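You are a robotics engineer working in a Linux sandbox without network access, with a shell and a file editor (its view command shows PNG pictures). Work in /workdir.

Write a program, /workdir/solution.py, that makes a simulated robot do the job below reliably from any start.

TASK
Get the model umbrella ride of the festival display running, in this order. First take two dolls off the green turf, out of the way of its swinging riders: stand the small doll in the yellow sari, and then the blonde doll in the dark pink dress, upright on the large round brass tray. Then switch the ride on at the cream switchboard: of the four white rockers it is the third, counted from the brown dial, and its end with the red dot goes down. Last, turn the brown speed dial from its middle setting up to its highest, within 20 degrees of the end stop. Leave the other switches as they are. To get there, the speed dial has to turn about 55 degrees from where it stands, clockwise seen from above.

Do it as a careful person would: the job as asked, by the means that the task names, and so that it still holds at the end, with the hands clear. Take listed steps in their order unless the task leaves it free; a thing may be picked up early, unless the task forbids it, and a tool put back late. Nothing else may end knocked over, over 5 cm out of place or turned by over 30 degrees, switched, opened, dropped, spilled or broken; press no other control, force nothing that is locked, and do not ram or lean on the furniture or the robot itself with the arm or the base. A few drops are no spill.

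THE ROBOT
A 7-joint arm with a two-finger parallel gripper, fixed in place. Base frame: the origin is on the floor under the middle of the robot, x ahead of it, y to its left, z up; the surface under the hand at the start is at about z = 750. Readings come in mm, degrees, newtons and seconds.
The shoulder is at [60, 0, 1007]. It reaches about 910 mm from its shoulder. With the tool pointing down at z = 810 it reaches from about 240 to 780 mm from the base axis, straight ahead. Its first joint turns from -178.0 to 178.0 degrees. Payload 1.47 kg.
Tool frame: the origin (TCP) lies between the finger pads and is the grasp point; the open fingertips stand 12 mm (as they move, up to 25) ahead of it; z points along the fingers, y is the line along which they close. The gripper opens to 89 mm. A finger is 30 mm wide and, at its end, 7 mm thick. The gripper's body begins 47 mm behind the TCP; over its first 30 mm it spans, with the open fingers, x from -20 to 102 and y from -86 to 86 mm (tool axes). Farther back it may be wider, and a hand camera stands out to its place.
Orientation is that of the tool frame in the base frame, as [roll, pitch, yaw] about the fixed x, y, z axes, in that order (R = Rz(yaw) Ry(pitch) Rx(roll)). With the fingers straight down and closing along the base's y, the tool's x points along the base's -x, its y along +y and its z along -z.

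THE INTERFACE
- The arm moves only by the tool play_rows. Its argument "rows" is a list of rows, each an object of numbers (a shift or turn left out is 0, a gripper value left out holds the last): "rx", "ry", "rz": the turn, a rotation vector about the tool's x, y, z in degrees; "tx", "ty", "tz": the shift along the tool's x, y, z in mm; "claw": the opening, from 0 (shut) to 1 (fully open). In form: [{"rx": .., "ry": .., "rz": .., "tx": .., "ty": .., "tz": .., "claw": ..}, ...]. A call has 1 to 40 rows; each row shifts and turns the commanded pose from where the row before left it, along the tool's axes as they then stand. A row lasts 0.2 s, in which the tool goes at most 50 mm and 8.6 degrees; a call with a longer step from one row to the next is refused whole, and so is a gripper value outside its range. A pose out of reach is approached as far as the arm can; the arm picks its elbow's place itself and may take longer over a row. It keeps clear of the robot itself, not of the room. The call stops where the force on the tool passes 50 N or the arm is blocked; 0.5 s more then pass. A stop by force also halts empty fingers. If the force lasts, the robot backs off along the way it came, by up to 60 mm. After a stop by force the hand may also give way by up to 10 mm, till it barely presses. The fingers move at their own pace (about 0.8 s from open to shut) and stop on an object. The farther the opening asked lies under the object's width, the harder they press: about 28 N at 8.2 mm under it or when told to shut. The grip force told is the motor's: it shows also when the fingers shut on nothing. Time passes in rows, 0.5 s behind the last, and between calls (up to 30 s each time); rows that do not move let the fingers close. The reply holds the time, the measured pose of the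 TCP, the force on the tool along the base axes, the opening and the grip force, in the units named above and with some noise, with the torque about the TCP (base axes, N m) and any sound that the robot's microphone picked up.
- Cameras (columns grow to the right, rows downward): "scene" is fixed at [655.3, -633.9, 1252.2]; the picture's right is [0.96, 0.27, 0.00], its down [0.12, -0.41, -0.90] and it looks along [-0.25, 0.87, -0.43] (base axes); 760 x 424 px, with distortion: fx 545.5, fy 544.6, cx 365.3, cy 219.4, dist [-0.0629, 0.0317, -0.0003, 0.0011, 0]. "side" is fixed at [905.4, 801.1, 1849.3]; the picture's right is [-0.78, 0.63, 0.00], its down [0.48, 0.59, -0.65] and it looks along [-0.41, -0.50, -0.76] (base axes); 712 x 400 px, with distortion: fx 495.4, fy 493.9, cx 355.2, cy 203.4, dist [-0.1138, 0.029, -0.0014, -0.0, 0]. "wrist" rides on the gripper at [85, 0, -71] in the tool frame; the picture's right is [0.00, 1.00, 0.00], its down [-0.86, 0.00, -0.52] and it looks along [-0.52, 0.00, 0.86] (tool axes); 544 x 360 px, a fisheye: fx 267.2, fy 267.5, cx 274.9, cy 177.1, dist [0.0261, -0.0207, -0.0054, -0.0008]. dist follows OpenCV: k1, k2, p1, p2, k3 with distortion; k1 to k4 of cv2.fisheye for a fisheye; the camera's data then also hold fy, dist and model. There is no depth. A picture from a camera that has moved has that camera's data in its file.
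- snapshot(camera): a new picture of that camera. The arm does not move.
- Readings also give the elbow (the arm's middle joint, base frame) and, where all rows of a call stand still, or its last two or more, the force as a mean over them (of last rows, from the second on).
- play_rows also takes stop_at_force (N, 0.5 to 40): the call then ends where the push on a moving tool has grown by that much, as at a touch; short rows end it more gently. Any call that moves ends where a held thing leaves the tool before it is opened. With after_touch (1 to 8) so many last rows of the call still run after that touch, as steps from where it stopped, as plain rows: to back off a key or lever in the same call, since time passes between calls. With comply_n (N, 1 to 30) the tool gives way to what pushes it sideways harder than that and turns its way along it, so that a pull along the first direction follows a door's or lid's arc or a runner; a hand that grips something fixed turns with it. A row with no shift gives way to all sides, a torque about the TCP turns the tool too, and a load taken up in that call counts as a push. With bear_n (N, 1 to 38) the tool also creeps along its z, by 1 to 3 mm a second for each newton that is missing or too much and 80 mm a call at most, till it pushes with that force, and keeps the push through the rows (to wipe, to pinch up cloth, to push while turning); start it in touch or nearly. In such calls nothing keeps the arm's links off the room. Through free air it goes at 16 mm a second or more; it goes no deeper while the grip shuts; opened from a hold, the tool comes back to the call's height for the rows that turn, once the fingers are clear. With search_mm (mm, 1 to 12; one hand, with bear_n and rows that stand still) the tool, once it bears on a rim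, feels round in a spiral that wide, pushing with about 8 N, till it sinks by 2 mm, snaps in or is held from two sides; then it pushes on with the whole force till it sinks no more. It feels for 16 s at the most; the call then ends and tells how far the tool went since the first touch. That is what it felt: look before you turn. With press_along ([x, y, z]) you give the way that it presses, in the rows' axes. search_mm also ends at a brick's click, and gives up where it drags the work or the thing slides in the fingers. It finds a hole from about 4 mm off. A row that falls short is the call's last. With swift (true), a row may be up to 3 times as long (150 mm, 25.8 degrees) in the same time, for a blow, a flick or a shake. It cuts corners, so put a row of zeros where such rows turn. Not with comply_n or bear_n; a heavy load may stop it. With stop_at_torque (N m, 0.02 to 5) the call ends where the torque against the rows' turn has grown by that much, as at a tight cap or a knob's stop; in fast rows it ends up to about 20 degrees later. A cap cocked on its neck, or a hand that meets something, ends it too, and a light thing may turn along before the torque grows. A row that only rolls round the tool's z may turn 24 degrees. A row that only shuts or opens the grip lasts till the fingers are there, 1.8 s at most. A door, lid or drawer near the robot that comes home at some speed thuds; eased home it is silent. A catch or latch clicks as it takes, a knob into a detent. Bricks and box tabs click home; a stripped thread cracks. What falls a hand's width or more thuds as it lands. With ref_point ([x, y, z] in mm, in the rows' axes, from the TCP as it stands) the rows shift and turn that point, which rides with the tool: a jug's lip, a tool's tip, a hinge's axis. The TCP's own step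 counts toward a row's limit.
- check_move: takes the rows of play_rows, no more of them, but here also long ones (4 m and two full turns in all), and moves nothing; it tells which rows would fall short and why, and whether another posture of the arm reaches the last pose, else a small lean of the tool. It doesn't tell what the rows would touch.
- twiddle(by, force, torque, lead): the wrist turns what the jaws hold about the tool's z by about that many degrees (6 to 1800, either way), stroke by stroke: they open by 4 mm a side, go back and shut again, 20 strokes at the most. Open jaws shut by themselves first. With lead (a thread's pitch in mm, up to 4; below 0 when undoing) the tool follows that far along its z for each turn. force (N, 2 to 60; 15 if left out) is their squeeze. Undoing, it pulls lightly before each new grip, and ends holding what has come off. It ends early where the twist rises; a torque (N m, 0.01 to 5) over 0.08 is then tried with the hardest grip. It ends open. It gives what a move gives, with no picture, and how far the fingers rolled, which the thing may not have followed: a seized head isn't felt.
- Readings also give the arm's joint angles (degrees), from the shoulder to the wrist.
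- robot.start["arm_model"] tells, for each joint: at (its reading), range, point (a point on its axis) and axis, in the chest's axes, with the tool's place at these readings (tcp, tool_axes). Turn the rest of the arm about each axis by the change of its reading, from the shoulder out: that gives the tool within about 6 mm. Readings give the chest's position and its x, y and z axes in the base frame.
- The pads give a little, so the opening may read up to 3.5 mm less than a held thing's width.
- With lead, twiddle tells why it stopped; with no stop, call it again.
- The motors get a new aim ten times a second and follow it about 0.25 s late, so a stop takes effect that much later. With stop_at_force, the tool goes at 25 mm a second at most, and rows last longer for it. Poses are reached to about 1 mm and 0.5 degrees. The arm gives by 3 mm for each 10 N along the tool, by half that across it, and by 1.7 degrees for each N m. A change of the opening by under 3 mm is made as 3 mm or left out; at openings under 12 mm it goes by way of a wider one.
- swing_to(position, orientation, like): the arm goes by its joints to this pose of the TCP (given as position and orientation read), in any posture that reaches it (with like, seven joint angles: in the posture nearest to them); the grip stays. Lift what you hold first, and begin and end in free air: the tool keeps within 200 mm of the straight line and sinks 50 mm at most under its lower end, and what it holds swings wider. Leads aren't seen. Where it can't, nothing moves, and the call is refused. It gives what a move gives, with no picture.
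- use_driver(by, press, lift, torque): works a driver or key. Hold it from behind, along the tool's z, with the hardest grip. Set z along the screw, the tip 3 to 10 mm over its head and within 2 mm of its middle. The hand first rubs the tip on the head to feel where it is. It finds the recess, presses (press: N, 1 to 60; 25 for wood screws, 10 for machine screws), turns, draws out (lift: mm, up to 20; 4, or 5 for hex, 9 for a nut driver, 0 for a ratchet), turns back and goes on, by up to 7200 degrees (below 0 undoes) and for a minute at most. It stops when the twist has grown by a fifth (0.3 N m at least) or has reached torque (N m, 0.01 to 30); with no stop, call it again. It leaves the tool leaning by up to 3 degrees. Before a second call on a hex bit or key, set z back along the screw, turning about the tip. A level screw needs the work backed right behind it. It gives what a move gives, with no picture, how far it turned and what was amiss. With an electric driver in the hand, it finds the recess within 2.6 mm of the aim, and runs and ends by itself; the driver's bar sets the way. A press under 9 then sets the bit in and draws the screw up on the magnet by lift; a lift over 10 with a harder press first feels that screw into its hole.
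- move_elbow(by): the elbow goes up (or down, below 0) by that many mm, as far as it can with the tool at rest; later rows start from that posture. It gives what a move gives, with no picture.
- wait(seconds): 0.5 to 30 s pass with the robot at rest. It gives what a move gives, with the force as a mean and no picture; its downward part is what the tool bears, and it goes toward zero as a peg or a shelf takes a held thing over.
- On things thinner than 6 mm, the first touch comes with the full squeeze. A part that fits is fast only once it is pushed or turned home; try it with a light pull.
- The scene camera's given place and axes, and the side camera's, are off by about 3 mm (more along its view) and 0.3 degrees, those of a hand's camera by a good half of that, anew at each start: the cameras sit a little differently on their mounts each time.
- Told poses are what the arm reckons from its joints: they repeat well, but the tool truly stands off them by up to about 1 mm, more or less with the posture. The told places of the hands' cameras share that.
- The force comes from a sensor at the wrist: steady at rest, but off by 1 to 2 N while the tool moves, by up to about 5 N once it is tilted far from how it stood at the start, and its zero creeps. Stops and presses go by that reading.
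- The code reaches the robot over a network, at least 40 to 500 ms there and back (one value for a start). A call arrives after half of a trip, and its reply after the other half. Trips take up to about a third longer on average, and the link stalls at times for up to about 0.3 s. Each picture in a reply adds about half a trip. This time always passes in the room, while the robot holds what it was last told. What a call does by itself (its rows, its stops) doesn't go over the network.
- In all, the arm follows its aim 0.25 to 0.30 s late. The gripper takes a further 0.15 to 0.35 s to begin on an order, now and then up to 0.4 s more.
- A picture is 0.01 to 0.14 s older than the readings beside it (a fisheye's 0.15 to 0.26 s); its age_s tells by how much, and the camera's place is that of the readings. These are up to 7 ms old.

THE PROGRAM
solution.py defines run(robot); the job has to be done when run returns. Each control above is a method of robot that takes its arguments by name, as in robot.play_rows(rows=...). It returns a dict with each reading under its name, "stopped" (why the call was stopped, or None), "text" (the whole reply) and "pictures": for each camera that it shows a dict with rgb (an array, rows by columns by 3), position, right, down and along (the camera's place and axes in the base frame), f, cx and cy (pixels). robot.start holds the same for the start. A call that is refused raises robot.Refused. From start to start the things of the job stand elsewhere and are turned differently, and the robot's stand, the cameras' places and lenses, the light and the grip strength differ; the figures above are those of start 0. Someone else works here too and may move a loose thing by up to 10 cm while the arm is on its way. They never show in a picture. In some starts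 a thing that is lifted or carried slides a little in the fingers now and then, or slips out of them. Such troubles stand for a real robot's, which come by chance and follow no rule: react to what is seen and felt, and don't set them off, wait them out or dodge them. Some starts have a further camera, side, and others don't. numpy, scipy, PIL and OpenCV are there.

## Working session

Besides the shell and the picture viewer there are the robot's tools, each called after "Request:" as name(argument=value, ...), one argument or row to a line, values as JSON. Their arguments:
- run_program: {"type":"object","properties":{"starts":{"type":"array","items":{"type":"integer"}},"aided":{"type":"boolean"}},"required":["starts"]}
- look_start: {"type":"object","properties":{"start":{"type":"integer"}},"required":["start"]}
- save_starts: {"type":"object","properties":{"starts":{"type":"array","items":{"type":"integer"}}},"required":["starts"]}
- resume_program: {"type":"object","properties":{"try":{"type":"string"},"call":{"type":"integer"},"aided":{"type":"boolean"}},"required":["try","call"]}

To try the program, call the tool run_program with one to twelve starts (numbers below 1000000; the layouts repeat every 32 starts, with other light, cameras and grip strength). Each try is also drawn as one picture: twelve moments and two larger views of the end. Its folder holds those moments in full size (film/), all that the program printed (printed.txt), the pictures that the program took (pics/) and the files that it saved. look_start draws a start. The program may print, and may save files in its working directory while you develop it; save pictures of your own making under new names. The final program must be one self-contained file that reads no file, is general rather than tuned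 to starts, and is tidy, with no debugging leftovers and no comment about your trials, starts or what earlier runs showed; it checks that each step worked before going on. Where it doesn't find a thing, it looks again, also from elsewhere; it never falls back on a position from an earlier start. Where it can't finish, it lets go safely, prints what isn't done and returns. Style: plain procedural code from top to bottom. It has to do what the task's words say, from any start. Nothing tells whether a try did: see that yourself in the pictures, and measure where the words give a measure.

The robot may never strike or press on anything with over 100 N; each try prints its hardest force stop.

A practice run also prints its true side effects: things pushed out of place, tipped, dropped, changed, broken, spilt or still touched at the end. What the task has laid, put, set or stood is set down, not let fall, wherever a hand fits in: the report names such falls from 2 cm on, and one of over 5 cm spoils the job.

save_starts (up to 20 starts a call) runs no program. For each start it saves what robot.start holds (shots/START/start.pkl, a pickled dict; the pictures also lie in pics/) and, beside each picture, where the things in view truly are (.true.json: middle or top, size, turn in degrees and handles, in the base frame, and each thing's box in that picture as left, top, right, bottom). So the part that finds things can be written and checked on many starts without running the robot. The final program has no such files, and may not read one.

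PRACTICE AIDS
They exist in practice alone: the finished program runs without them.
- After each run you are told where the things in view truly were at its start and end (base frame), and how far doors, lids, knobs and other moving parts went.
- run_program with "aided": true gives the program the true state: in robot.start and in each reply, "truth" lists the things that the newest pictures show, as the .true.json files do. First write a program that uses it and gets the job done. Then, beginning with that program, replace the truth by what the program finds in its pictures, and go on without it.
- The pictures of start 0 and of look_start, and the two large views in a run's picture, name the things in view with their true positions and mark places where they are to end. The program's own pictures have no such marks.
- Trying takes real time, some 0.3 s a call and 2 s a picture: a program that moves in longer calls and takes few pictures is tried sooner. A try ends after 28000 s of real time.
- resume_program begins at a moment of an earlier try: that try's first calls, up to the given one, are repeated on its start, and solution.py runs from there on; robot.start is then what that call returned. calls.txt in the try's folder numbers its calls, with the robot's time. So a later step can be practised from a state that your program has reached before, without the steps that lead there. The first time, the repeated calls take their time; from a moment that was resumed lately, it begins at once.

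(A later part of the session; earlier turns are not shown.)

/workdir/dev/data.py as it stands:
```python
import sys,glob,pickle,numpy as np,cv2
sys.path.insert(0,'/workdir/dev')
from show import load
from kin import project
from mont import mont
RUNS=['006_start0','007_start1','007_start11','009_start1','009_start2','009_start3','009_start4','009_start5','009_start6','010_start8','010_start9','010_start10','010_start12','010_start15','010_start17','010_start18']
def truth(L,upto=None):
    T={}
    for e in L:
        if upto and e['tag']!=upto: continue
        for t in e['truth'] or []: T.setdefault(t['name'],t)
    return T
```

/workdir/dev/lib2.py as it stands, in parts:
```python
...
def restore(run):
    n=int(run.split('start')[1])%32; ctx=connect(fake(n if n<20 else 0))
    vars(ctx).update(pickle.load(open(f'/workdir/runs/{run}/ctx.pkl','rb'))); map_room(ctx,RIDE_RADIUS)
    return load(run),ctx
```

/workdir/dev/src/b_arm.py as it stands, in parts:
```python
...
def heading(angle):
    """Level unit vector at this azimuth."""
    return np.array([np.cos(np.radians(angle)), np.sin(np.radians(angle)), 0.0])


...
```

```bash
cd /workdir; cat dev/src/d_plan.py
```

```text
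# ---------------------------------------------------------------- planning

def hand_balls(opening):
    """Balls (x, y, z, radius) in the tool frame that cover the hand and wrist."""
    half, tip = opening / 2, fingertip(opening)
    balls = [(90, 0, -78, 25), (60, 0, -110, 14), (-45, 0, -107, 28), (0, 0, -160, 45),
             (0, 0, -205, 50), (0, 0, -247, 50)]
    for side in (-1, 1):
        balls += [(x, side * (half + 5), z, 9) for x in (-8, 8) for z in (tip - 7, tip - 25)]
        balls += [(0, side * (half + 10), -35, 16), (0, side * (0.6 * half + 43), -68, 17),
                  (0, side * 22, -78, 36), (0, side * 15, -115, 40)]
    return np.array(balls, float)


def placed_balls(balls, place, turn):
    """A model's balls (x, y, z, radius) in this pose."""
    return np.array([[*(place + turn @ ball[:3]), ball[3]] for ball in balls])


def doll_balls(dolls):
    """The balls of those dolls whose place is known."""
    heaps = [placed_balls(doll.balls, doll.pose.place, doll.pose.turn) for doll in dolls if doll.pose]
    return np.vstack(heaps + [np.zeros((0, 4))])


def map_room(ctx, ride_radius):
    """Work out each voxel's distance from the nearest thing that stands about."""
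    ground = level_points(GRID_X, GRID_Y, 0.0)
    from_ride = np.linalg.norm(ground[..., :2] - ctx.ride[:2], axis=-1)
    along, across = ((ground - ctx.dial) @ heading(ctx.row + a) for a in (0.0, 90.0))
    heights = np.max([ctx.heights, 1045.0 * (from_ride < ride_radius), 1095.0 * (from_ride < 55.0),
                      815.0 * ((np.abs(along - 100.0) < 150.0) & (np.abs(across) < 60.0))], 0)
    ctx.room = ndimage.distance_transform_edt(GRID_Z > heights[..., None], sampling=CELL) - CELL / 2


def clearance(ctx, dolls, centres, radii):
    """Gap between each ball and the obstacles, among which these dolls count."""
    index = (centres.reshape(-1, 3) - [GRID_X[0], GRID_Y[0], GRID_Z[0]]) / CELL
    gap = ndimage.map_coordinates(ctx.room, index.T, order=1, mode="nearest")
    gap = gap.reshape(centres.shape[:-1]) + np.maximum(centres[..., 2] - GRID_Z[-1], 0)
    for *centre, radius in doll_balls(dolls):
        gap = np.minimum(gap, np.linalg.norm(centres - centre, axis=-1) - radius)
    return gap - radii


def hand_clearance(ctx, dolls, places, axes, opening, load=None):
    """Least gap of the hand and its load (balls in the tool frame) in each pose."""
    hand = hand_balls(opening)
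    balls = hand if load is None else np.vstack([hand, load])
    centres = places[..., None, :] + balls[:, :3] @ np.swapaxes(axes, -1, -2)
    floor = np.where(over_tray(ctx, centres, 12.0) & ~over_tray(ctx, centres, -28.0), TRAY_RIM_Z, TURF_Z)
    above_floor = (centres[..., 2] - balls[:, 3] - floor)[..., :len(hand)].min(-1)
    return np.minimum(np.minimum(clearance(ctx, dolls, centres, balls[:, 3]),
                                 column_clearance(ctx, centres, balls[:, 3])).min(-1),
                      3.0 * above_floor)


def column_clearance(ctx, centres, radii):
    """Gap between each ball and the robot's own column."""
    beside = np.linalg.norm(centres[..., :2] - ctx.shoulder[:2], axis=-1) - 75.0
    return np.maximum(beside, centres[..., 2] - ctx.shoulder[2] - 60.0) - radii


def forearm_clearance(ctx, dolls, postures):
    """Least gap of the forearm in each posture."""
    points = forward(ctx, postures.reshape(-1, 7))[0]
    shares = np.linspace(0, 1, 6)[:, None]
    forearm = points[:, 3:4] * (1 - shares) + points[:, 5:6] * shares
    gap = np.min([clearance(ctx, dolls, forearm, 62.0), column_clearance(ctx, forearm, 62.0),
                  forearm[..., 2] - 62.0 - TRAY_RIM_Z], (0, 2))
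    return gap.reshape(postures.shape[:-1])


def crowding(gap):
    """Cost of a gap: nothing when wide, steep when narrow."""
    return (np.maximum(45.0 - gap, 0) / 12.0) ** 2 + 2.0 * np.maximum(8.0 - gap, 0)


def strain(ctx, postures):
    """Cost of joints near their ends and of a stretched or folded elbow."""
    low, high = np.array(ctx.robot.start["arm_model"]["range"]).T
    to_end, elbow = np.minimum(postures - low, high - postures).min(-1), postures[..., 3]
    return (np.maximum(22.0 - to_end, 0) / 8.0) ** 2 + (np.maximum(60.0 - elbow, 0) / 12.0) ** 2 \
        + (np.maximum(elbow - 136.0, 0) / 7.0) ** 2


def rank_poses(ctx, dolls, places, axes, opening, load=None, back=0.0):
    """Cost of being in each pose, and back from it along the fingers; inf if it is not possible."""
    postures, short = easy_postures(ctx, places, axes)
    gap = np.minimum(hand_clearance(ctx, dolls, places, axes, opening, load),
                     forearm_clearance(ctx, dolls, postures))
    cost = strain(ctx, postures)
    if back:
        places = places - back * axes[:, :, 2]
        behind, missed = inverse(ctx, postures, places, axes, 8)
        gap = np.min([gap, hand_clearance(ctx, dolls, places, axes, opening),
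                      forearm_clearance(ctx, dolls, behind)], 0)
        cost, short = np.maximum(cost, strain(ctx, behind)), np.maximum(short, missed)
    cost = cost + crowding(gap) + np.abs(postures - ctx.joints).max(1) / 150.0
    return np.where((short < 1.0) & (gap > 0.0), cost, np.inf)


def rank_routes(ctx, dolls, routes, load=None):
    """Cost of each route (a list of poses) from the present pose; inf if it is not clear."""
    start = [(ctx.place, ctx.axes)]
    paths = [start + interpolate(start + route, 25.0, 5.0) for route in routes]
    paths = [path + path[-1:] * (max(map(len, paths)) - len(path)) for path in paths]
    places, axes = (np.array([[pose[k] for pose in path] for path in paths]) for k in (0, 1))
    postures, short = trace(ctx, places, axes)
    gaps = np.minimum(hand_clearance(ctx, dolls, places, axes, ctx.opening, load),
                      forearm_clearance(ctx, dolls, postures))
    steps = np.abs(np.diff(postures, axis=1)).max(-1)
    cost = crowding(gaps.min(1)) + 0.05 * (crowding(gaps[:, 1:]) * (steps > 0.05)).sum(1) \
        + strain(ctx, postures[:, 1:]).max(1) + steps.sum(1) / 100.0 \
        + (steps.max(1) / 15.0) ** 2 + np.minimum(short, 20.0)
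    clear = gaps.min(1) >= np.minimum(4.0, np.minimum(gaps[:, 0], gaps[:, -1]) - 4.0)
    return np.where(clear, cost, np.inf)


def best_route(ctx, routes, costs):
    """The cheapest route that the robot says it can follow, or None."""
    return next((routes[k] for k in cheapest(costs, 12) if can_move(ctx, routes[k])), None)


def crossings(start, goal):
    """Ways across from start to goal, straight or round a bend: the three poses of each."""
    (p0, r0), (p1, r1) = start, goal
    across = np.cross(UP, p1 - p0)
    across /= max(np.linalg.norm(across), 1.0)
    turn = wrap(bearing(r1[:, 1]) - bearing(r0[:, 1]))
    ways = []
    for bend in (0.0, -60.0, 60.0, -130.0, 130.0, -210.0, 210.0):
        for swung in (turn, turn - 360.0 * np.sign(turn))[:1 + (abs(turn) > 120.0)]:
            halves = [about(UP, swung / 2) @ r0, about(UP, -swung / 2) @ r1]
            middle = Rotation.from_matrix(halves).mean().as_matrix()
            ways.append([start, ((p0 + p1) / 2 + bend * across, middle), goal])
    return ways


def hanging(balls, axes):
    """How far balls in the tool frame reach below the TCP, for each set of tool axes."""
    return (balls[:, 3] - axes[:, 2] @ balls[:, :3].T).max(1)


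def low_route(ctx, dolls, way, load):
    """The way with a load, raised only where something has to be passed over; and what that costs."""
    path = [way[0]] + interpolate(way, 30.0, 10.0)
    places, axes = np.array([p for p, _ in path]), np.array([r for _, r in path])
    places[:, 2] = TURF_Z + CARRY_LIFT + hanging(load, axes)
    lifts = np.arange(0.0, 241.0, 20.0)
    raised = places[:, None] + lifts[:, None] * UP
    costs = crowding(hand_clearance(ctx, dolls, raised, axes[:, None], ctx.opening, load)) + lifts / 25.0
    climbs = (np.abs(lifts - lifts[:, None]) / 40.0) ** 2
    for k in range(len(path) - 2, -1, -1):
        costs[k] += (costs[k + 1] + climbs).min(1)
    levels = [np.argmin(costs[0])]
    for row in costs[1:]:
        levels.append(np.argmin(row + climbs[levels[-1]]))
    route = [(raised[k, level], axes[k]) for k, level in enumerate(levels)]
    return route + [way[-1]], lifts[levels].max() / 40.0 + lifts[levels].sum() / 400.0


def route_to(ctx, dolls, goal):
    """A clear route for the empty hand: straight, or up, across and down."""
    start = (ctx.place, ctx.axes)
    routes = [[goal]]
    for z in (1000.0, 1090.0, TRAVEL_Z):
        ends = [(np.array([*place[:2], max(z, place[2])]), axes) for place, axes in (start, goal)]
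        routes += [way + [goal] for way in crossings(*ends)]
    return best_route(ctx, routes, rank_routes(ctx, dolls, routes))


def high_pose(ctx, azimuth, radius=430.0, tilt=38.0):
    """A pose well above everything, with the camera looking down."""
    place = ctx.shoulder + radius * heading(azimuth)
    return np.array([*place[:2], TRAVEL_Z + (radius - 430.0) / 10.0]), tool_axes(azimuth, tilt)


def withdraw(ctx):
    """Take the empty hand up above everything, edging out bit by bit where it has to."""
    shifts = 60.0 * combinations([-1, 0, 1], [-1, 0, 1], [0.2, 1]).T
    for _ in range(6):
        if ctx.place[2] > TRAVEL_Z - 25.0:
            return
        azimuth = bearing(ctx.place - ctx.shoulder)
        goal = high_pose(ctx, azimuth)
        route = route_to(ctx, ctx.dolls, goal) \
            or route_to(ctx, ctx.dolls, high_pose(ctx, azimuth, 560.0, 70.0))
        if route is None:
            routes = [[(ctx.place + shift, ctx.axes)] for shift in shifts]
            left = np.linalg.norm(ctx.place + shifts - goal[0], axis=1)
            route = best_route(ctx, routes, rank_routes(ctx, ctx.dolls, routes) + left / 8.0)
        if route is None:
            break
        move(ctx, route)
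    swing(ctx, *goal)


def travel(ctx, goals):
    """Bring the empty hand to the first of the poses that it can get to, and tell which.

    A long way, or one that fails, goes by a fresh posture high up.
    """
    if not goals:
        return None
    near = np.linalg.norm((goals[0][0] - ctx.place)[:2]) < 300.0
    for fresh in [False] * int(near) + [True]:
        if fresh:
            withdraw(ctx)
            swing(ctx, *high_pose(ctx, bearing(goals[0][0] - ctx.shoulder)))
        for k, goal in enumerate(goals):
            route = route_to(ctx, ctx.dolls, goal)
            if route:
                go(ctx, route)
                return k
    return None


def cheapest(costs, count):
    """Indices of the lowest costs that are finite."""
    return [k for k in np.argsort(costs)[:count] if np.isfinite(costs[k])]


def viewpoints(ctx, target, distance, elevation, earlier):
    """Poses from which the camera sees the target, the best first and unlike the earlier views."""
    side, higher, farther, turn, tilt = combinations(
        range(0, 360, 20), [-12, 0, 12], [1.0, 1.3], range(-75, 76, 15), [15, 30, 45, 60])
    slope = np.radians(elevation + higher)
    outward = np.array([heading(a) for a in side]) * np.cos(slope)[:, None] + np.outer(np.sin(slope), UP)
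    eyes = target + distance * farther[:, None] * outward
    axes = np.array([tool_axes(*a) for a in zip(bearing((eyes - ctx.shoulder).T) + turn, tilt)])
    right, down, ahead = (-outward[:, None] @ axes @ ctx.camera_axes)[:, 0].T
    sideways, upward = np.degrees(np.arctan2([right, -down], ahead))
    cost = (sideways / 30.0) ** 2 + ((upward - 8.0) / 12.0) ** 2 + (higher / 12.0) ** 2 \
        + 6.0 * (farther - 1.0) + (turn / 75.0) ** 2
    for view in earlier:
        before = (view.eye - target) / np.linalg.norm(view.eye - target)
        cost += np.maximum(42.0 - np.degrees(np.arccos(np.minimum(outward @ before, 1.0))), 0) / 4.0
    keep = (np.abs(sideways) < 38.0) & (upward > -4.0) & (upward < 22.0)
    eyes, axes, outward, cost = eyes[keep], axes[keep], outward[keep], cost[keep]
    sight = target + outward[:, None] * np.linspace(70.0, distance, 8)[:, None]
    cost += 0.5 * crowding(clearance(ctx, [], sight, 0.0).min(1))
    places = eyes - axes @ ctx.camera
    cost += rank_poses(ctx, ctx.dolls, places, axes, FULL_OPENING)
    return [(places[k], axes[k]) for k in cheapest(cost, 4)]
```

```bash
cd /workdir; sed -n 1,380p dev/src/e_task.py
```

```text
# ---------------------------------------------------------------- looking

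def look(ctx):
    rest(ctx)
    return make_view(ctx, ctx.robot.snapshot(camera="wrist")["pictures"]["wrist"])


def look_at(ctx, target, distance, elevation, earlier=()):
    """Go where the target is well seen, and take a view."""
    if travel(ctx, viewpoints(ctx, target, distance, elevation, earlier)) is None:
        withdraw(ctx)
        swing(ctx, *high_pose(ctx, bearing(target - ctx.shoulder) + 12.0 * len(earlier)))
    return look(ctx)


def sweep(ctx, stations):
    """Views of the whole table from high up."""
    views = []
    for station in stations:
        swing(ctx, *high_pose(ctx, *station))
        views.append(look(ctx))
    return views


def others_than(ctx, doll):
    return [other for other in ctx.dolls if other is not doll]


def middle_of(pose):
    return pose.place + pose.turn @ HUB


def is_upright(pose):
    return pose.turn[2, 2] > np.cos(np.radians(30.0))


def sighting(ctx, doll, views, middle, radius, kinds=None):
    """The doll's pose within the radius of a middle, or None; standing or lying, if not told."""
    others = doll_balls(others_than(ctx, doll))
    views = [SimpleNamespace(**{**vars(view), "valid": view.valid & ~covered(view, others)})
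             for view in views]
    spots = spots_near(ctx, middle, radius)
    if len(spots) == 0:
        return None
    pose = locate(ctx, views, doll.balls, spots, standing_turns() if kinds is None else kinds)
    if kinds is None:
        fallen = locate(ctx, views, doll.balls, spots, lying_turns())
        same = np.linalg.norm(middle_of(fallen) - middle_of(pose)) < 130.0
        better = fallen.total > 1.05 * pose.total if same else fallen.fitness > pose.fitness
        if better and not is_upright(fallen):
            pose = fallen
    return pose if pose.fitness > (0.9 if ctx.turf[cell_of(middle_of(pose))] else 0.33) else None


def survey(ctx):
    """Find everything that the job needs and map what stands in the way."""
    move(ctx, [(np.array([*ctx.place[:2], TRAVEL_Z]), ctx.axes)])
    views = []
    for stations in SWEEPS:
        views += sweep(ctx, stations)
        balance_white(ctx, views)
        ctx.turf = map_turf(views)
        ctx.tray = find_tray(views)
        ctx.dial = find_dial(ctx, views, np.arange(200.0, 1000.0, 3.0), np.arange(-850.0, 950.0, 3.0))
        if ctx.tray is None or ctx.dial is None:
            missing = "the tray" if ctx.tray is None else "the dial"
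            continue
        ride = locate(ctx, views, CANOPY_BALLS, spots_near(ctx, ctx.shoulder, REACH), standing_turns())
        missing = "the ride" if ride.fitness < 0.5 else None
        for doll in ctx.dolls:
            doll.pose = sighting(ctx, doll, views, ctx.shoulder, REACH, standing_turns())
            missing = missing if doll.pose else doll.name
        if not missing:
            break
    else:
        raise Trouble(f"{missing} is not to be found")
    ctx.ride, ctx.row = ride.place, find_row(views, ctx.dial)
    board = board_points(ctx.dial, ctx.row, np.arange(-15.0, 221.0, 39.0), np.array([-25.0, 25.0]), 778.0)
    known = np.vstack([doll_balls(ctx.dolls), np.insert(board.reshape(-1, 3), 3, 40.0, axis=1)])
    ctx.heights = map_heights(ctx, views, known)
    map_room(ctx, RIDE_RADIUS)


def follow_tray(ctx, views):
    """If the views show that the tray has been moved, note that, for the dolls on it too."""
    tray = find_tray(views)
    if tray is None or not 12.0 < np.linalg.norm(tray - ctx.tray) < 200.0:
        return False
    for doll in ctx.dolls:
        if doll.pose and over_tray(ctx, doll.pose.place):
            doll.pose.place = doll.pose.place + tray - ctx.tray
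    ctx.tray = tray
    return True


def find_again(ctx, doll):
    """Look for a doll where it was last known, from several sides, then all over the table."""
    middle, views = middle_of(doll.pose), []
    for radius in (None, 130.0, 200.0, 200.0):
        views.append(look_at(ctx, np.array([*middle[:2], TURF_Z + 70.0]), 350.0, 50.0, views))
        if radius:
            follow_tray(ctx, views)
            pose = sighting(ctx, doll, views, middle, radius)
            if pose and np.linalg.norm((middle_of(pose) - middle)[:2]) < 60.0:
                doll.pose = pose
                return views
            if pose:
                doll.pose, middle = pose, middle_of(pose)
    for stations in SWEEPS:
        withdraw(ctx)
        views = sweep(ctx, stations)
        pose = sighting(ctx, doll, views, ctx.shoulder, REACH)
        if pose:
            doll.pose = pose
            return views
    raise Trouble(f"{doll.name} is not to be found")


# ---------------------------------------------------------------- taking a doll

def righting(turn):
    """The least rotation that stands a doll upright."""
    return aligning(turn[:, 2], UP)


def plan_grasps(ctx, doll):
    """Ways to take the doll, the best first: by its usual hold if it can be stood up from there."""
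    pose, standing = doll.pose, is_upright(doll.pose)
    turns, tilts, lower = combinations(range(-180, 180, 10), range(30 if standing else -30, 71, 10),
                                       [0] if standing else [0, 1])
    holds = np.where(lower[:, None], doll.waist, doll.hold)
    points = pose.place + holds @ pose.turn.T
    axes = np.array([tool_axes(*pair) for pair in zip(bearing((points - ctx.shoulder).T) + turns, tilts)])
    fingers = hand_balls(doll.widths[0])
    fingers = fingers[fingers[:, 2] > -20.0]
    sunk = ground_height(ctx, points) + 3.0 + hanging(fingers, axes) - points[:, 2]
    places = points + np.maximum(sunk, 0.0)[:, None] * UP
    rise = (righting(pose.turn) @ axes)[:, 2]
    slant, skew = np.degrees(np.arctan2(rise[:, 0], -rise[:, 2])), np.abs(rise[:, 1])
    stands = (lower == 0) & (slant > 25.0) & (slant < 86.0) & (skew < 0.3)
    cost = rank_poses(ctx, others_than(ctx, doll), places, axes, FULL_OPENING, back=STAND_OFF)
    cost += (turns / 60.0) ** 2 + (skew / 0.2) ** 2 + np.maximum(sunk, 0.0) / 4.0
    cost += np.where(stands, ((slant - 33.0) / 22.0) ** 2, 30.0 - 5.0 * lower)
    cost += (axes[:, :, 1] @ pose.turn @ doll.awkward) ** 2 * (1 - lower)
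    if not standing:
        own = hand_clearance(ctx, [doll], places, axes, FULL_OPENING)
        cost += np.where((skew > 0.75) | (sunk > 22.0), np.inf, 2.0 * np.maximum(3.0 - own, 0.0))
    return [SimpleNamespace(hold=holds[k], lift=places[k] - points[k], axes=axes[k], stands=stands[k])
            for k in cheapest(cost, 6)]


def grasp_pose(doll, grasp, back):
    """The tool's pose for a grasp, or this far back from it."""
    point = doll.pose.place + doll.pose.turn @ grasp.hold
    return point + grasp.lift - back * grasp.axes[:, 2], grasp.axes


def approach(ctx, doll):
    """Bring the open fingers round the doll, looking on the way; the grasp, or None if it has moved."""
    grasps, views = plan_grasps(ctx, doll), []
    chosen = travel(ctx, [grasp_pose(doll, grasp, STAND_OFF + 50.0) for grasp in grasps])
    if chosen is None:
        raise Trouble(f"there is no way to take {doll.name}")
    for back in (STAND_OFF + 20.0, STAND_OFF - 10.0):
        views.append(look(ctx))
        pose = sighting(ctx, doll, views, middle_of(doll.pose), 45.0, doll.pose.turn[None])
        if pose is None or np.linalg.norm(middle_of(pose) - middle_of(doll.pose)) > 15.0:
            return None
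        doll.pose = pose
        go(ctx, [grasp_pose(doll, grasps[chosen], back - 15.0)], step=15.0)
    if move(ctx, [grasp_pose(doll, grasps[chosen], 0.0)], step=5.0, stop_at_force=6.0):
        back_off(ctx)
        return None
    return grasps[chosen]


def close_on(ctx, doll, asked):
    """Close the fingers bit by bit, from the opening asked, till they hold firmly."""
    while asked > 0.0:
        grip(ctx, asked)
        if ctx.squeeze > 12.0 or ctx.opening > asked + 11.0:
            break
        asked -= 4.0 if ctx.squeeze > 0.6 else 6.0
    if not doll.soft:
        grip(ctx, ctx.opening - 12.0)


def holding(ctx):
    return ctx.opening > 10.0 and ctx.squeeze > 1.5


def take(ctx, doll):
    """Grasp the doll and lift it a little; whether it hangs in the fingers."""
    grasp = approach(ctx, doll)
    if grasp is None:
        return False
    ctx.held = SimpleNamespace(doll=doll, stands=grasp.stands, crown=CROWN, sight=None,
                               place=(doll.pose.place - ctx.place) @ ctx.axes,
                               turn=ctx.axes.T @ doll.pose.turn)
    close_on(ctx, doll, doll.widths[1] if grasp.stands else FULL_OPENING - 10.0)
    if not holding(ctx) or (grasp.stands and ctx.opening < doll.widths[0]):
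        let_go(ctx)
        return False
    if is_upright(doll.pose) and not doll.soft:
        head = sight_head(ctx, look(ctx))
        if head:
            ctx.held.crown, ctx.held.sight = head.axis @ ctx.held.turn, head.sight
    move(ctx, [(ctx.place + CARRY_LIFT * UP, ctx.axes)], step=6.0)
    rest(ctx)
    return holding(ctx)


def sight_head(ctx, view):
    """The held head's centre, its axis and the camera's ray to its crown (tool frame), or None."""
    held = ctx.held
    shape = ctx.axes @ held.turn * HEAD_RADII
    centre = ctx.place + ctx.axes @ (held.place + held.turn @ held.doll.hold)
    centre = find_head(view, centre, shape, ctx.axes)
    crown = find_crown(view, centre, shape)
    if crown is None:
        return None
    return SimpleNamespace(centre=(centre - ctx.place) @ ctx.axes, axis=(crown - centre) @ ctx.axes,
                           sight=(crown - view.eye) @ ctx.axes / np.linalg.norm(crown - view.eye))


def follow_slide(ctx, view):
    """If the view shows that the blonde doll has slid in the fingers, note how she hangs now."""
    held = ctx.held
    head = None if held.doll.soft else sight_head(ctx, view)
    if head is None or (held.sight is not None and np.linalg.norm(head.sight - held.sight) < 0.012):
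        return False
    held.turn = aligning(held.turn @ held.crown, head.axis) @ held.turn
    held.place, held.sight = head.centre - held.turn @ held.doll.hold, head.sight
    return True


# ---------------------------------------------------------------- carrying a doll

def held_balls(ctx):
    return placed_balls(ctx.held.doll.balls, ctx.held.place, ctx.held.turn)


def drop_poses(ctx, spots, axes, step):
    """Poses of the tool, turned all round from these axes, that rest the held doll on the spots."""
    turns, index = combinations(range(-180, 180, step), range(len(spots)))
    spots, axes = spots[index.astype(int)], np.array([about(UP, turn) @ axes for turn in turns])
    places = spots - axes @ middle_of(ctx.held)
    places[:, 2] = ground_height(ctx, spots) + hanging(held_balls(ctx), axes)
    return places, axes


def carry(ctx, places, axes, costs):
    """Carry the held doll, low, to above the best of these poses; whether it is still held."""
    doll, load = ctx.held.doll, held_balls(ctx)
    others = others_than(ctx, doll)
    costs = costs + rank_poses(ctx, others, places, axes, FULL_OPENING, load, back=STAND_OFF)
    order, route = cheapest(costs, 24), None
    while order and route is None:
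        routes, extras = [], []
        for k in order[:6]:
            for way in crossings((ctx.place, ctx.axes), (places[k] + CARRY_LIFT * UP, axes[k])):
                way, cost = low_route(ctx, others, way, load)
                routes.append(way)
                extras.append(cost + costs[k])
        route = best_route(ctx, routes, rank_routes(ctx, others, routes, load) + extras)
        order = order[6:]
    if route is None:
        raise Trouble(f"there is no clear way to carry {doll.name}")
    for k in range(0, len(route), 8):
        stopped = move(ctx, route[k:k + 8], step=15.0, turn=5.0)
        if not holding(ctx):
            return False
        if stopped:
            raise Trouble(f"stopped while carrying {doll.name} ({stopped})")
        if ctx.squeeze < 8.0:
            close_on(ctx, doll, ctx.opening - 6.0)
    return True


def tray_slots(ctx, doll):
    """Places on the tray for the doll that leave room for the other one."""
    other = middle_of(others_than(ctx, doll)[0].pose)
    side = bearing(ctx.tray - other)
    if not over_tray(ctx, other):
        side = bearing(ctx.tray - ctx.shoulder) + 90.0
        side += 180.0 * (heading(side) @ (other - ctx.tray) > 0)
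    return np.array([ctx.tray + 48.0 * heading(side + a) for a in (-20.0, 0.0, 20.0)])


def bring_to_tray(ctx):
    """Hold the doll upright over the tray, allowing for a slide and for a tray that has moved."""
    for _ in range(4):
        upright = righting(ctx.axes @ ctx.held.turn) @ ctx.axes
        if not carry(ctx, *drop_poses(ctx, tray_slots(ctx, ctx.held.doll), upright, 15), 0.0):
            return
        view = look(ctx)
        if not holding(ctx) or not any([follow_tray(ctx, [view]), follow_slide(ctx, view)]):
            return


def bring_nearer(ctx):
    """Hold a lying doll over a free place, turned so that it can be stood up from there."""
    spots = level_points(np.arange(400.0, 701.0, 50.0), np.arange(-600.0, 701.0, 50.0), TURF_Z)
    spots = spots[~over_tray(ctx, spots, 110.0) & ((spots - ctx.dial) @ heading(ctx.row) > 0.0)]
    places, axes = drop_poses(ctx, spots, ctx.axes, 30)
    holds = places + axes @ (ctx.held.place + ctx.held.turn @ ctx.held.doll.hold) + 20.0 * UP
    grasps = np.array([tool_axes(bearing(way), -25.0) for way in axes @ ctx.held.turn[:, 2]])
    costs = rank_poses(ctx, others_than(ctx, ctx.held.doll), holds, grasps, FULL_OPENING, back=STAND_OFF)
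    carry(ctx, places, axes, costs + np.linalg.norm(places - ctx.place, axis=1) / 150.0)


def back_off(ctx):
    """Draw the open fingers back, or up."""
    for way in (-STAND_OFF * ctx.axes[:, 2], STAND_OFF * UP):
        if can_move(ctx, [(ctx.place + way, ctx.axes)]):
            move(ctx, [(ctx.place + way, ctx.axes)], step=15.0)
            return


def let_go(ctx):
    claws = np.linspace(ctx.opening / FULL_OPENING, 1.0, 14).clip(0.0, 1.0).tolist()
    for rows in ([{"claw": claw} for claw in claws] + [{}], [{"claw": 1.0}, {}]):
        note(ctx, ctx.robot.play_rows(rows=rows))
    ctx.held = None
    back_off(ctx)


def set_down(ctx):
    """Lower the doll, if it is still held, till it rests on something, and let go."""
    held = ctx.held
    place = ctx.place + ctx.axes @ held.place
    height = ctx.place[2] - hanging(held_balls(ctx), ctx.axes[None])[0] - ground_height(ctx, place)
    held.doll.pose = SimpleNamespace(place=place - height * UP, turn=ctx.axes @ held.turn)
    if holding(ctx):
        rest(ctx)
        depth = height + (2.0 if held.doll.soft else 8.0)
        move(ctx, [(ctx.place - depth * UP, ctx.axes)], step=2.0, stop_at_force=2.5)
    let_go(ctx)


def stands_on_tray(ctx, doll):
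    return is_upright(doll.pose) and over_tray(ctx, doll.pose.place, -38.0)


def shift_doll(ctx, doll):
    """One go at getting the doll to stand on the tray, and a look at what has come of it."""
    if take(ctx, doll):
        if ctx.held.stands:
            bring_to_tray(ctx)
        else:
            bring_nearer(ctx)
    if ctx.held:
        set_down(ctx)
    return find_again(ctx, doll)


def stand_sari(ctx):
    sari = ctx.dolls[0]
    for _ in range(8):
        shift_doll(ctx, sari)
        if stands_on_tray(ctx, sari):
            return
    raise Trouble(f"{sari.name} would not stand on the tray")


def stand_blonde(ctx):
    """Stand the blonde doll beside the other, which has to be standing there first."""
    sari, blonde = ctx.dolls
    for _ in range(8):
        if not stands_on_tray(ctx, sari):
            stand_sari(ctx)
        views = shift_doll(ctx, blonde)
        if over_tray(ctx, middle_of(blonde.pose), 120.0):
            pose = sighting(ctx, sari, views, middle_of(sari.pose), 100.0)
            if pose and np.linalg.norm(pose.place - sari.pose.place) < 20.0:
                sari.pose = pose
            else:
                find_again(ctx, sari)
```

```bash
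cd /workdir; sed -n 381,800p dev/src/e_task.py; cat dev/spy.py dev/lib2.py dev/lg.sh dev/show.py dev/build.sh
```

```text
        if stands_on_tray(ctx, sari) and stands_on_tray(ctx, blonde):
            return
    raise Trouble(f"{blonde.name} would not stand on the tray")


# ---------------------------------------------------------------- switch and dial

def read_board(ctx):
    """Look closely at the board: the dial's place is renewed and the rockers' marks returned."""
    views = []
    for _ in range(5):
        views.append(look_at(ctx, ctx.dial + 100.0 * heading(ctx.row), 230.0, 78.0, views))
        dial = close_dial(ctx, views[-1])
        marks = None if dial is None else find_marks(views[-1], dial, ctx.row)
        if marks is not None:
            ctx.dial = dial
            return marks
    raise Trouble("the rockers' red marks are not to be seen")


def close_dial(ctx, view):
    span = np.arange(-60.0, 60.0, 0.7)
    return find_dial(ctx, [view], ctx.dial[0] + span, ctx.dial[1] + span)


def ride_turns(ctx):
    """Whether the riders change their places between pictures."""
    middle = ctx.ride + 125.0 * UP
    views = [look_at(ctx, middle, 430.0, 42.0), look(ctx), look(ctx)]
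    riders = covered(views[0], [(*middle, 95.0)]) & views[0].valid
    changes = [np.abs(view.colour[..., 2] - views[0].colour[..., 2])[riders] for view in views[1:]]
    return riders.any() and max((change > 0.3).mean() for change in changes) > 0.05


def press_rocker(ctx, point):
    """Push down on the point with an edge of the shut fingers, till it clicks."""
    azimuths, tilts = combinations([ctx.row - 90.0, ctx.row + 90.0], [15, 22, 30])
    axes = np.array([tool_axes(*pair) for pair in zip(azimuths, tilts)])
    places = point - axes @ [-15.0, 0.0, fingertip(0.0)]
    cost = rank_poses(ctx, ctx.dolls, places + 30.0 * UP, axes, 0.0) + tilts / 10.0
    poses = [(places[k], axes[k]) for k in cheapest(cost, 4)]
    chosen = travel(ctx, [(place + 70.0 * UP, axes) for place, axes in poses])
    if chosen is None:
        raise Trouble("the rocker is out of reach")
    place, axes = poses[chosen]
    grip(ctx, 0.0)
    go(ctx, [(place + 12.0 * UP, axes)], step=15.0)
    rest(ctx)
    unloaded = ctx.force[2]
    move(ctx, [(place - 8.0 * UP, axes)], step=1.5, stop_at_force=2.0)
    for depth in np.arange(2.0, 20.0, 1.5):
        stopped = move(ctx, [(ctx.place - depth * UP, axes)], step=2.0)
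        if stopped or "click" in str(ctx.reply.get("heard")) or ctx.force[2] - unloaded > 42.0:
            break
    go(ctx, [(place + 70.0 * UP, axes)], step=15.0)
    grip(ctx, FULL_OPENING)


def switch_on(ctx):
    map_room(ctx, SWING_RADIUS)
    for _ in range(3):
        mark = read_board(ctx)[2]
        red_end = heading(ctx.row + 90.0)
        red_end *= np.sign((mark - ctx.dial) @ red_end)
        press_rocker(ctx, mark - 2.0 * red_end)
        if ride_turns(ctx):
            return
    raise Trouble("the ride does not start")


def read_dial(ctx):
    """Look closely at the dial: its place is renewed and its pointer's azimuth returned."""
    views = []
    for _ in range(4):
        views.append(look_at(ctx, ctx.dial, 185.0, 84.0, views))
        dial = close_dial(ctx, views[-1])
        pointer = None if dial is None else read_pointer(views[-1], dial)
        if pointer is not None:
            ctx.dial = dial
            return pointer
    raise Trouble("the dial's pointer is not to be seen")


def twist_dial(ctx, angle):
    """Pinch the dial and turn it clockwise by the angle."""
    opening = 2.0 * DIAL_RADIUS + 24.0
    turns, tilts = combinations(range(-45, 46, 15), [8, 15, 22])
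    outward = bearing(ctx.dial - ctx.shoulder)
    cost = (turns / 45.0) ** 2 + tilts / 10.0
    for share in (-0.5, 0.5):
        axes = np.array([tool_axes(outward + a + share * angle, t) for a, t in zip(turns, tilts)])
        places = ctx.dial + 2.0 * UP - 10.0 * axes[:, :, 2]
        cost = cost + rank_poses(ctx, ctx.dolls, places + 30.0 * UP, axes, opening)
    poses = [(places[k], axes[k]) for k in cheapest(cost, 4)]
    grip(ctx, opening)
    chosen = travel(ctx, [(place - 60.0 * axes[:, 2], axes) for place, axes in poses])
    if chosen is None:
        raise Trouble("the dial is out of reach")
    place, axes = poses[chosen]
    if not move(ctx, [(place, axes)], step=5.0, stop_at_force=6.0):
        grip(ctx, 0.0)
        if abs(ctx.opening - 2.0 * DIAL_RADIUS) < 6.0:
            arm, axes = ctx.place - ctx.dial, ctx.axes
            spins = [about(UP, -a) for a in np.linspace(0.0, angle, 18)[1:]]
            move(ctx, [(ctx.dial + spin @ arm, spin @ axes) for spin in spins], stop_at_torque=1.0)
        grip(ctx, opening)
    go(ctx, [(ctx.place - 60.0 * ctx.axes[:, 2], ctx.axes)], step=15.0)
    grip(ctx, FULL_OPENING)


def turn_up(ctx):
    pointer = read_dial(ctx)
    if ctx.middle_setting is None:
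        ctx.middle_setting = pointer
    for _ in range(4):
        twist_dial(ctx, DIAL_TURN - wrap(ctx.middle_setting - pointer))
        pointer = read_dial(ctx)
        if wrap(ctx.middle_setting - pointer) > DIAL_TURN - 8.0:
            return
    raise Trouble("the dial does not turn far enough")


# ---------------------------------------------------------------- the job

def make_safe(ctx):
    """Put down or let go of whatever is in the fingers, and take the hand up."""
    try:
        if ctx.held:
            set_down(ctx)
        grip(ctx, FULL_OPENING)
        if ctx.room is not None:
            withdraw(ctx)
    except (Trouble, ctx.robot.Refused) as trouble:
        print(f"The hand could not be taken clear: {trouble}.")


def run(robot):
    ctx = connect(robot)
    ctx.dolls = [
        SimpleNamespace(name="the doll in the yellow sari", balls=SARI_BALLS, pose=None, soft=True,
                        hold=np.array([3.0, 1.0, 132.0]), waist=np.array([4.0, -2.0, 88.0]),
                        widths=(14.0, 60.0), awkward=np.zeros(3)),
        SimpleNamespace(name="the blonde doll", balls=BLONDE_BALLS, pose=None, soft=False,
                        hold=np.array([-8.0, 2.0, 145.0]), waist=np.array([-1.0, -1.0, 52.0]),
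                        widths=(50.0, 78.0), awkward=1.8 * heading(20.0))]
    steps = [(survey, "finding the things"),
             (stand_sari, "standing the doll in the yellow sari on the tray"),
             (stand_blonde, "standing the blonde doll on the tray"),
             (switch_on, "switching the ride on"),
             (turn_up, "turning the dial up"),
             (withdraw, "taking the hand clear")]
    setbacks = 0
    while steps and setbacks < 4:
        try:
            steps[0][0](ctx)
            steps.pop(0)
        except (Trouble, robot.Refused) as trouble:
            print(f"While {steps[0][1]}: {trouble}.")
            setbacks += 1
            make_safe(ctx)
    print("Not done: " + "; ".join(name for _, name in steps) + "." if steps else "The job is done.")


# ---- development logging (not part of the final program)
import pickle, time, traceback, functools
_OUT=[]; _PICS=[]; _S=SimpleNamespace(ctx=None,truth={},depth=0,clock=0)
def _say(s): _OUT.append(f"{_S.clock:6.1f} "+"  "*_S.depth+s)
def _t(n):
    t=_S.truth.get(n)
    return '' if not t else f"[{n[:2]} {t['centre'][0]:.0f},{t['centre'][1]:.0f},{t['foot_top_z'][0]:.0f} y{t['yaw']:.0f} t{t['tilt']}]"
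def _fmt(x):
    if isinstance(x,SimpleNamespace):
        if hasattr(x,'fitness'): return f"pose({(x.place+85*x.turn[:,2]).round().astype(int).tolist()} y{bearing(x.turn[:,0]):.0f} t{np.degrees(np.arccos(min(x.turn[2,2],1))):.0f} q{x.fitness:.2f} tot{x.total:.0f})"
        if hasattr(x,'eye'): return f"view{len(_PICS)-1}"
        if hasattr(x,'sight') and hasattr(x,'axis'):
            c=_S.ctx; a=c.axes@x.axis/np.linalg.norm(x.axis); return f"head c{x.centre.round(1).tolist()} lean{np.degrees(a[:2]).round(1).tolist()} sight{x.sight.round(3).tolist()} view{len(_PICS)-1}"
        if hasattr(x,'stands'): return f"grasp(z{x.hold[2]:.0f} up{x.lift[2]:.0f} az{bearing(x.axes[:,1])+90:.0f} tilt{np.degrees(np.arctan2(x.axes[2,0],-x.axes[2,2])):.0f} {'S' if x.stands else 'R'})"
        return ''
    if isinstance(x,list): return ' '.join(_fmt(y) for y in x[:1])
    if isinstance(x,np.ndarray): return str(x.round(1).tolist()) if x.size<=3 else (f"az{bearing(x[:,1])-90:.0f} tilt{np.degrees(np.arccos(-x[2,2])):.0f}" if x.shape==(3,3) else str(x[-2].round(1).tolist()))
    return str(x)[:80]
def _wrap(name,state):
    f=globals()[name]
    @functools.wraps(f)
    def g(*a,**k):
        if a and hasattr(a[0],'robot'): _S.ctx=a[0]
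        h=getattr(_S.ctx,'held',None); _S.depth+=1; t0=time.process_time()
        try: r=f(*a,**k)
        except Exception as e:
            _S.depth-=1; _say(f"{name} RAISED {e!r}"[:200]); raise
        _S.depth-=1; c=_S.ctx; d=[x for x in a if hasattr(x,'widths')] or ([h.doll] if h else [])
        if name in('follow_tray','follow_slide') and not r: return r
        n={'the blonde doll':'blonde doll'}.get(d[0].name,'yellow sari doll') if d else None
        _say(f"{name} -> {_fmt(r)}"+(f" tcp{c.place.round().astype(int).tolist()} w{c.opening} g{c.squeeze} J{c.joints.round().astype(int).tolist()}" if state else '')+(' '+_t(n) if n else '')+(f" cpu{time.process_time()-t0:.0f}" if time.process_time()-t0>6 else ''))
        return r
    globals()[name]=g
for _n in 'sighting follow_tray plan_grasps ride_turns read_board read_dial look_at sight_head follow_slide'.split():
    if _n in globals() and _n!='locate': _wrap(_n,False)
for _n in 'approach close_on take carry set_down press_rocker twist_dial survey bring_nearer'.split():
    if _n in globals(): _wrap(_n,True)
class _Spy:
    def __init__(s,r): s._r=r; s.start=r.start; s.Refused=r.Refused; s.n=0
    def __getattr__(s,n):
        def call(**k):
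            r=getattr(s._r,n)(**k); s.n+=1; _S.clock=r.get('clock',_S.clock)
            for t in r.get('truth') or []: _S.truth[t['name']]=t
            if (r.get('stopped') or r.get('heard')): _say(f"! call{s.n} {str(r.get('stopped'))[11:62]} heard={r.get('heard')} z={r['position'][2]} F={r['wrist_force']} w={r['gripper_width']} {_t('yellow sari doll')}{_t('blonde doll')}")
            if n=='snapshot':
                c=_S.ctx; _PICS.append(dict(tag=str(len(_PICS)),cam=k['camera'],pic=r['pictures'][k['camera']],truth=r.get('truth'),place=c.place,axes=c.axes,opening=c.opening,call=s.n))
            return r
        return call
_run=run
def run(robot):
    try: _run(_Spy(robot))
    except Exception: _say(traceback.format_exc()); raise
    finally:
        open('log.txt','w').write('\n'.join(_OUT)+'\n'); pickle.dump(_PICS,open('log.pkl','wb'))
        pickle.dump({k:v for k,v in vars(_S.ctx).items() if k not in('robot','room','reply')},open('ctx.pkl','wb'))
from lib import *
import pickle
def restore(run):
    n=int(run.split('start')[1])%32; ctx=connect(fake(n if n<20 else 0))
    vars(ctx).update(pickle.load(open(f'/workdir/runs/{run}/ctx.pkl','rb'))); map_room(ctx,RIDE_RADIUS)
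    return load(run),ctx
# usage: lg.sh RUN [grep -v pattern]
echo "== $1"; grep -v "look_at\|plan_grasps\|survey\|read_board${2:+\|$2}" runs/$1/log.txt | sed 's/   */ /g; s/, /,/g' | cut -c1-190
import sys,pickle,cv2,numpy as np
sys.path.insert(0,'/workdir/dev')
from mont import mont
def load(run): return pickle.load(open(f'/workdir/runs/{run}/log.pkl','rb'))
if __name__=='__main__':
    # args: cols scale RUN:i,j ...
    I=[];T=[]
    for a in sys.argv[3:]:
        r,t=a.split(':'); L=load(r)
        for i in t.split(','): I.append(L[int(i)]['pic']['rgb'][...,::-1].copy()); T.append(f'{r} {i}')
    mont(I,'/workdir/dev/t.png',int(sys.argv[1]),float(sys.argv[2]),T)
cd /workdir; cat dev/src/a_head.py dev/src/b_arm.py dev/src/c_see.py dev/src/d_plan.py dev/src/e_task.py "$@" > solution.py; python -m pyflakes solution.py 2>/dev/null; python -c "import ast;ast.parse(open('solution.py').read())"
```

```bash
cd /workdir/dev; cat lib.py fake.py; cat > t10.py <<'E'
from lib2 import *
import sys,glob,json
for run in ['017_start2','017_start3','017_start6','017_start7']:
    L,ctx=restore(run)
    T={}
    for l in L:
        for t in l['truth'] or []: T.setdefault(t['name'],t)
    print(run,'ride',ctx.ride.round(),'dial',ctx.dial.round(),'row',ctx.row,'pred',(ctx.dial+612*heading(ctx.row)-237*heading(ctx.row+90)).round())
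    print([(k,np.round(v.get('centre',[0]))[:2].tolist()) for k,v in T.items()])
E
python t10.py; ls ../shots
```

```text
import sys,time,os; sys.path.insert(0,'/workdir/dev')
from data import load,RUNS,truth,mont
from fake import fake
for f in ('a_head','b_arm','c_see','d_plan','e_task'): exec(compile(open(f'/workdir/dev/src/{f}.py').read(),f,'exec'))
def view_of(ctx,e):
    ctx.place,ctx.axes,ctx.opening=e['place'],e['axes'],e['opening']; return make_view(ctx,e['pic'])
def setup(r):
    L=load(r); n=int(r.split('start')[1])%32; ctx=connect(fake(n if n<20 else 0))
    V=[view_of(ctx,e) for e in L if e['tag']=='survey']; balance_white(ctx,V); ctx.turf=map_turf(V); ctx.tray=find_tray(V)
    return L,ctx,V
def err(f,t): return (f.place[:2]-t['centre'][:2]).round(1).tolist(), round(wrap(bearing(f.turn[:,0])-t['yaw'])), round(f.fitness,2), round(f.pixels)
import pickle
from types import SimpleNamespace
def fake(i): return SimpleNamespace(start=pickle.load(open(f'/workdir/shots/{i}/start.pkl','rb')))
017_start2 ride [ 696. -680.  756.] dial [ 577. -499.  818.] row 90.0 pred [814. 113. 818.]
[('yellow sari doll', [622.0, 311.0]), ('large brass tray', [302.0, -194.0]), ('blonde doll', [883.0, -120.0]), ('umbrella switch', [574.0, -332.0]), ('speed dial', [575.0, -493.0]), ('swing switch', [574.0, -285.0]), ('carousel switch', [574.0, -379.0]), ('lights switch', [576.0, -426.0]), ('small potted plant', [573.0, -51.0]), ('umbrella ride canopy', [812.0, 119.0]), ('rose-frocked doll rider', [756.0, 78.0]), ('blue-frocked doll rider', [756.0, 160.0]), ('clay dancer figurine', [541.0, 437.0]), ('carousel pompon', [714.0, 651.0]), ('black-hatted doll rider', [833.0, 184.0]), ("purple-frocked doll's left arm", [803.0, 427.0]), ("purple-frocked doll's right arm", [775.0, 466.0]), ('purple-frocked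 doll', [787.0, 446.0]), ('grey-frocked doll rider', [881.0, 119.0]), ('floral-frocked doll rider', [833.0, 53.0]), ("blonde doll's right arm", [846.0, -122.0]), ("blonde doll's left arm", [902.0, -133.0]), ('canopy tassel', [767.0, 67.0]), ('sponge', [300.0, -540.0]), ('steel tumbler', [1125.0, -216.0]), ('steel water pot', [1125.0, -216.0]), ('yellow marigold', [1168.0, 22.0]), ('ride switchboard cord', [569.0, -674.0]), ('ride switchboard plug', [596.0, -770.0])]
017_start3 ride [810. 468. 756.] dial [ 575. -145.  818.] row 92.0 pred [790. 475. 818.]
[('yellow sari doll', [544.0, 532.0]), ('large brass tray', [371.0, 136.0]), ('blonde doll', [876.0, 310.0]), ('umbrella switch', [574.0, 18.0]), ('speed dial', [575.0, -143.0]), ('spray bottle trigger', [412.0, -535.0]), ('spray bottle', [400.0, -500.0]), ('ride switchboard plug', [596.0, -420.0]), ('sponge', [300.0, -190.0]), ('lights switch', [576.0, -76.0]), ('carousel switch', [574.0, -29.0]), ('swing switch', [574.0, 65.0]), ('small potted plant', [620.0, 236.0]), ('umbrella ride canopy', [812.0, 469.0]), ('blue-frocked doll rider', [756.0, 509.0]), ('rose-frocked doll rider', [756.0, 428.0]), ('floral-frocked doll rider', [833.0, 403.0]), ("blonde doll's left arm", [863.0, 328.0]), ('ride switchboard cord', [569.0, -324.0]), ('canopy tassel', [748.0, 444.0]), ('black-hatted doll rider', [833.0, 534.0]), ('clay dancer figurine', [541.0, 787.0]), ('grey-frocked doll rider', [881.0, 469.0]), ("purple-frocked doll's left arm", [803.0, 777.0]), ('purple-frocked doll', [787.0, 796.0])]
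017_start6 ride [811. 220. 756.] dial [ 577. -393.  818.] row 92.0 pred [793. 226. 818.]
[('yellow sari doll', [609.0, 333.0]), ('large brass tray', [298.0, 103.0]), ('blonde doll', [779.0, 6.0]), ('umbrella switch', [574.0, -232.0]), ('speed dial', [575.0, -393.0]), ('carousel switch', [574.0, -279.0]), ('lights switch', [575.0, -326.0]), ('sponge', [300.0, -440.0]), ('swing switch', [574.0, -185.0]), ('small potted plant', [535.0, -14.0]), ('canopy tassel', [767.0, 167.0]), ("blonde doll's right arm", [764.0, -28.0]), ('umbrella ride canopy', [812.0, 219.0]), ('rose-frocked doll rider', [756.0, 178.0]), ('blue-frocked doll rider', [756.0, 259.0]), ('clay dancer figurine', [541.0, 537.0]), ('carousel pompon', [714.0, 750.0]), ('black-hatted doll rider', [833.0, 284.0]), ('floral-frocked doll rider', [833.0, 153.0]), ('grey-frocked doll rider', [881.0, 219.0]), ("blonde doll's left arm", [798.0, 17.0]), ("purple-frocked doll's left arm", [803.0, 527.0]), ('ride switchboard cord', [569.0, -574.0]), ('ride switchboard plug', [595.0, -670.0]), ('spray bottle', [400.0, -750.0]), ('spray bottle trigger', [412.0, -785.0])]
017_start7 ride [811. 420. 756.] dial [ 577. -193.  818.] row 92.0 pred [792. 427. 818.]
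[('yellow sari doll', [629.0, 541.0]), ('large brass tray', [338.0, 129.0]), ('blonde doll', [865.0, 137.0]), ('umbrella switch', [574.0, -32.0]), ('speed dial', [575.0, -193.0]), ('spray bottle', [400.0, -550.0]), ('sponge', [300.0, -240.0]), ('ride switchboard plug', [596.0, -470.0]), ('lights switch', [575.0, -126.0]), ('carousel switch', [574.0, -79.0]), ('swing switch', [574.0, 15.0]), ('small potted plant', [573.0, 344.0]), ('umbrella ride canopy', [812.0, 419.0]), ('blue-frocked doll rider', [756.0, 459.0]), ('rose-frocked doll rider', [756.0, 378.0]), ('floral-frocked doll rider', [833.0, 353.0]), ("blonde doll's right arm", [829.0, 141.0]), ('black-hatted doll rider', [833.0, 484.0]), ('grey-frocked doll rider', [881.0, 419.0]), ("blonde doll's left arm", [882.0, 122.0]), ('spray bottle trigger', [412.0, -585.0]), ('clay dancer figurine', [541.0, 737.0]), ('canopy tassel', [748.0, 394.0]), ("purple-frocked doll's right arm", [775.0, 766.0]), ("purple-frocked doll's left arm", [803.0, 727.0]), ('purple-frocked doll', [787.0, 746.0]), ('steel tumbler', [1125.0, 84.0]), ('steel water pot', [1125.0, 84.0]), ("dark-haired doll's right arm", [1096.0, -57.0]), ('dark-haired doll', [1088.0, -79.0]), ("dark-haired doll's left arm", [1069.0, -94.0]), ('ride switchboard cord', [569.0, -374.0])]
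0
1
10
11
12
13
14
15
16
17
18
19
2
3
4
5
6
7
8
9
```

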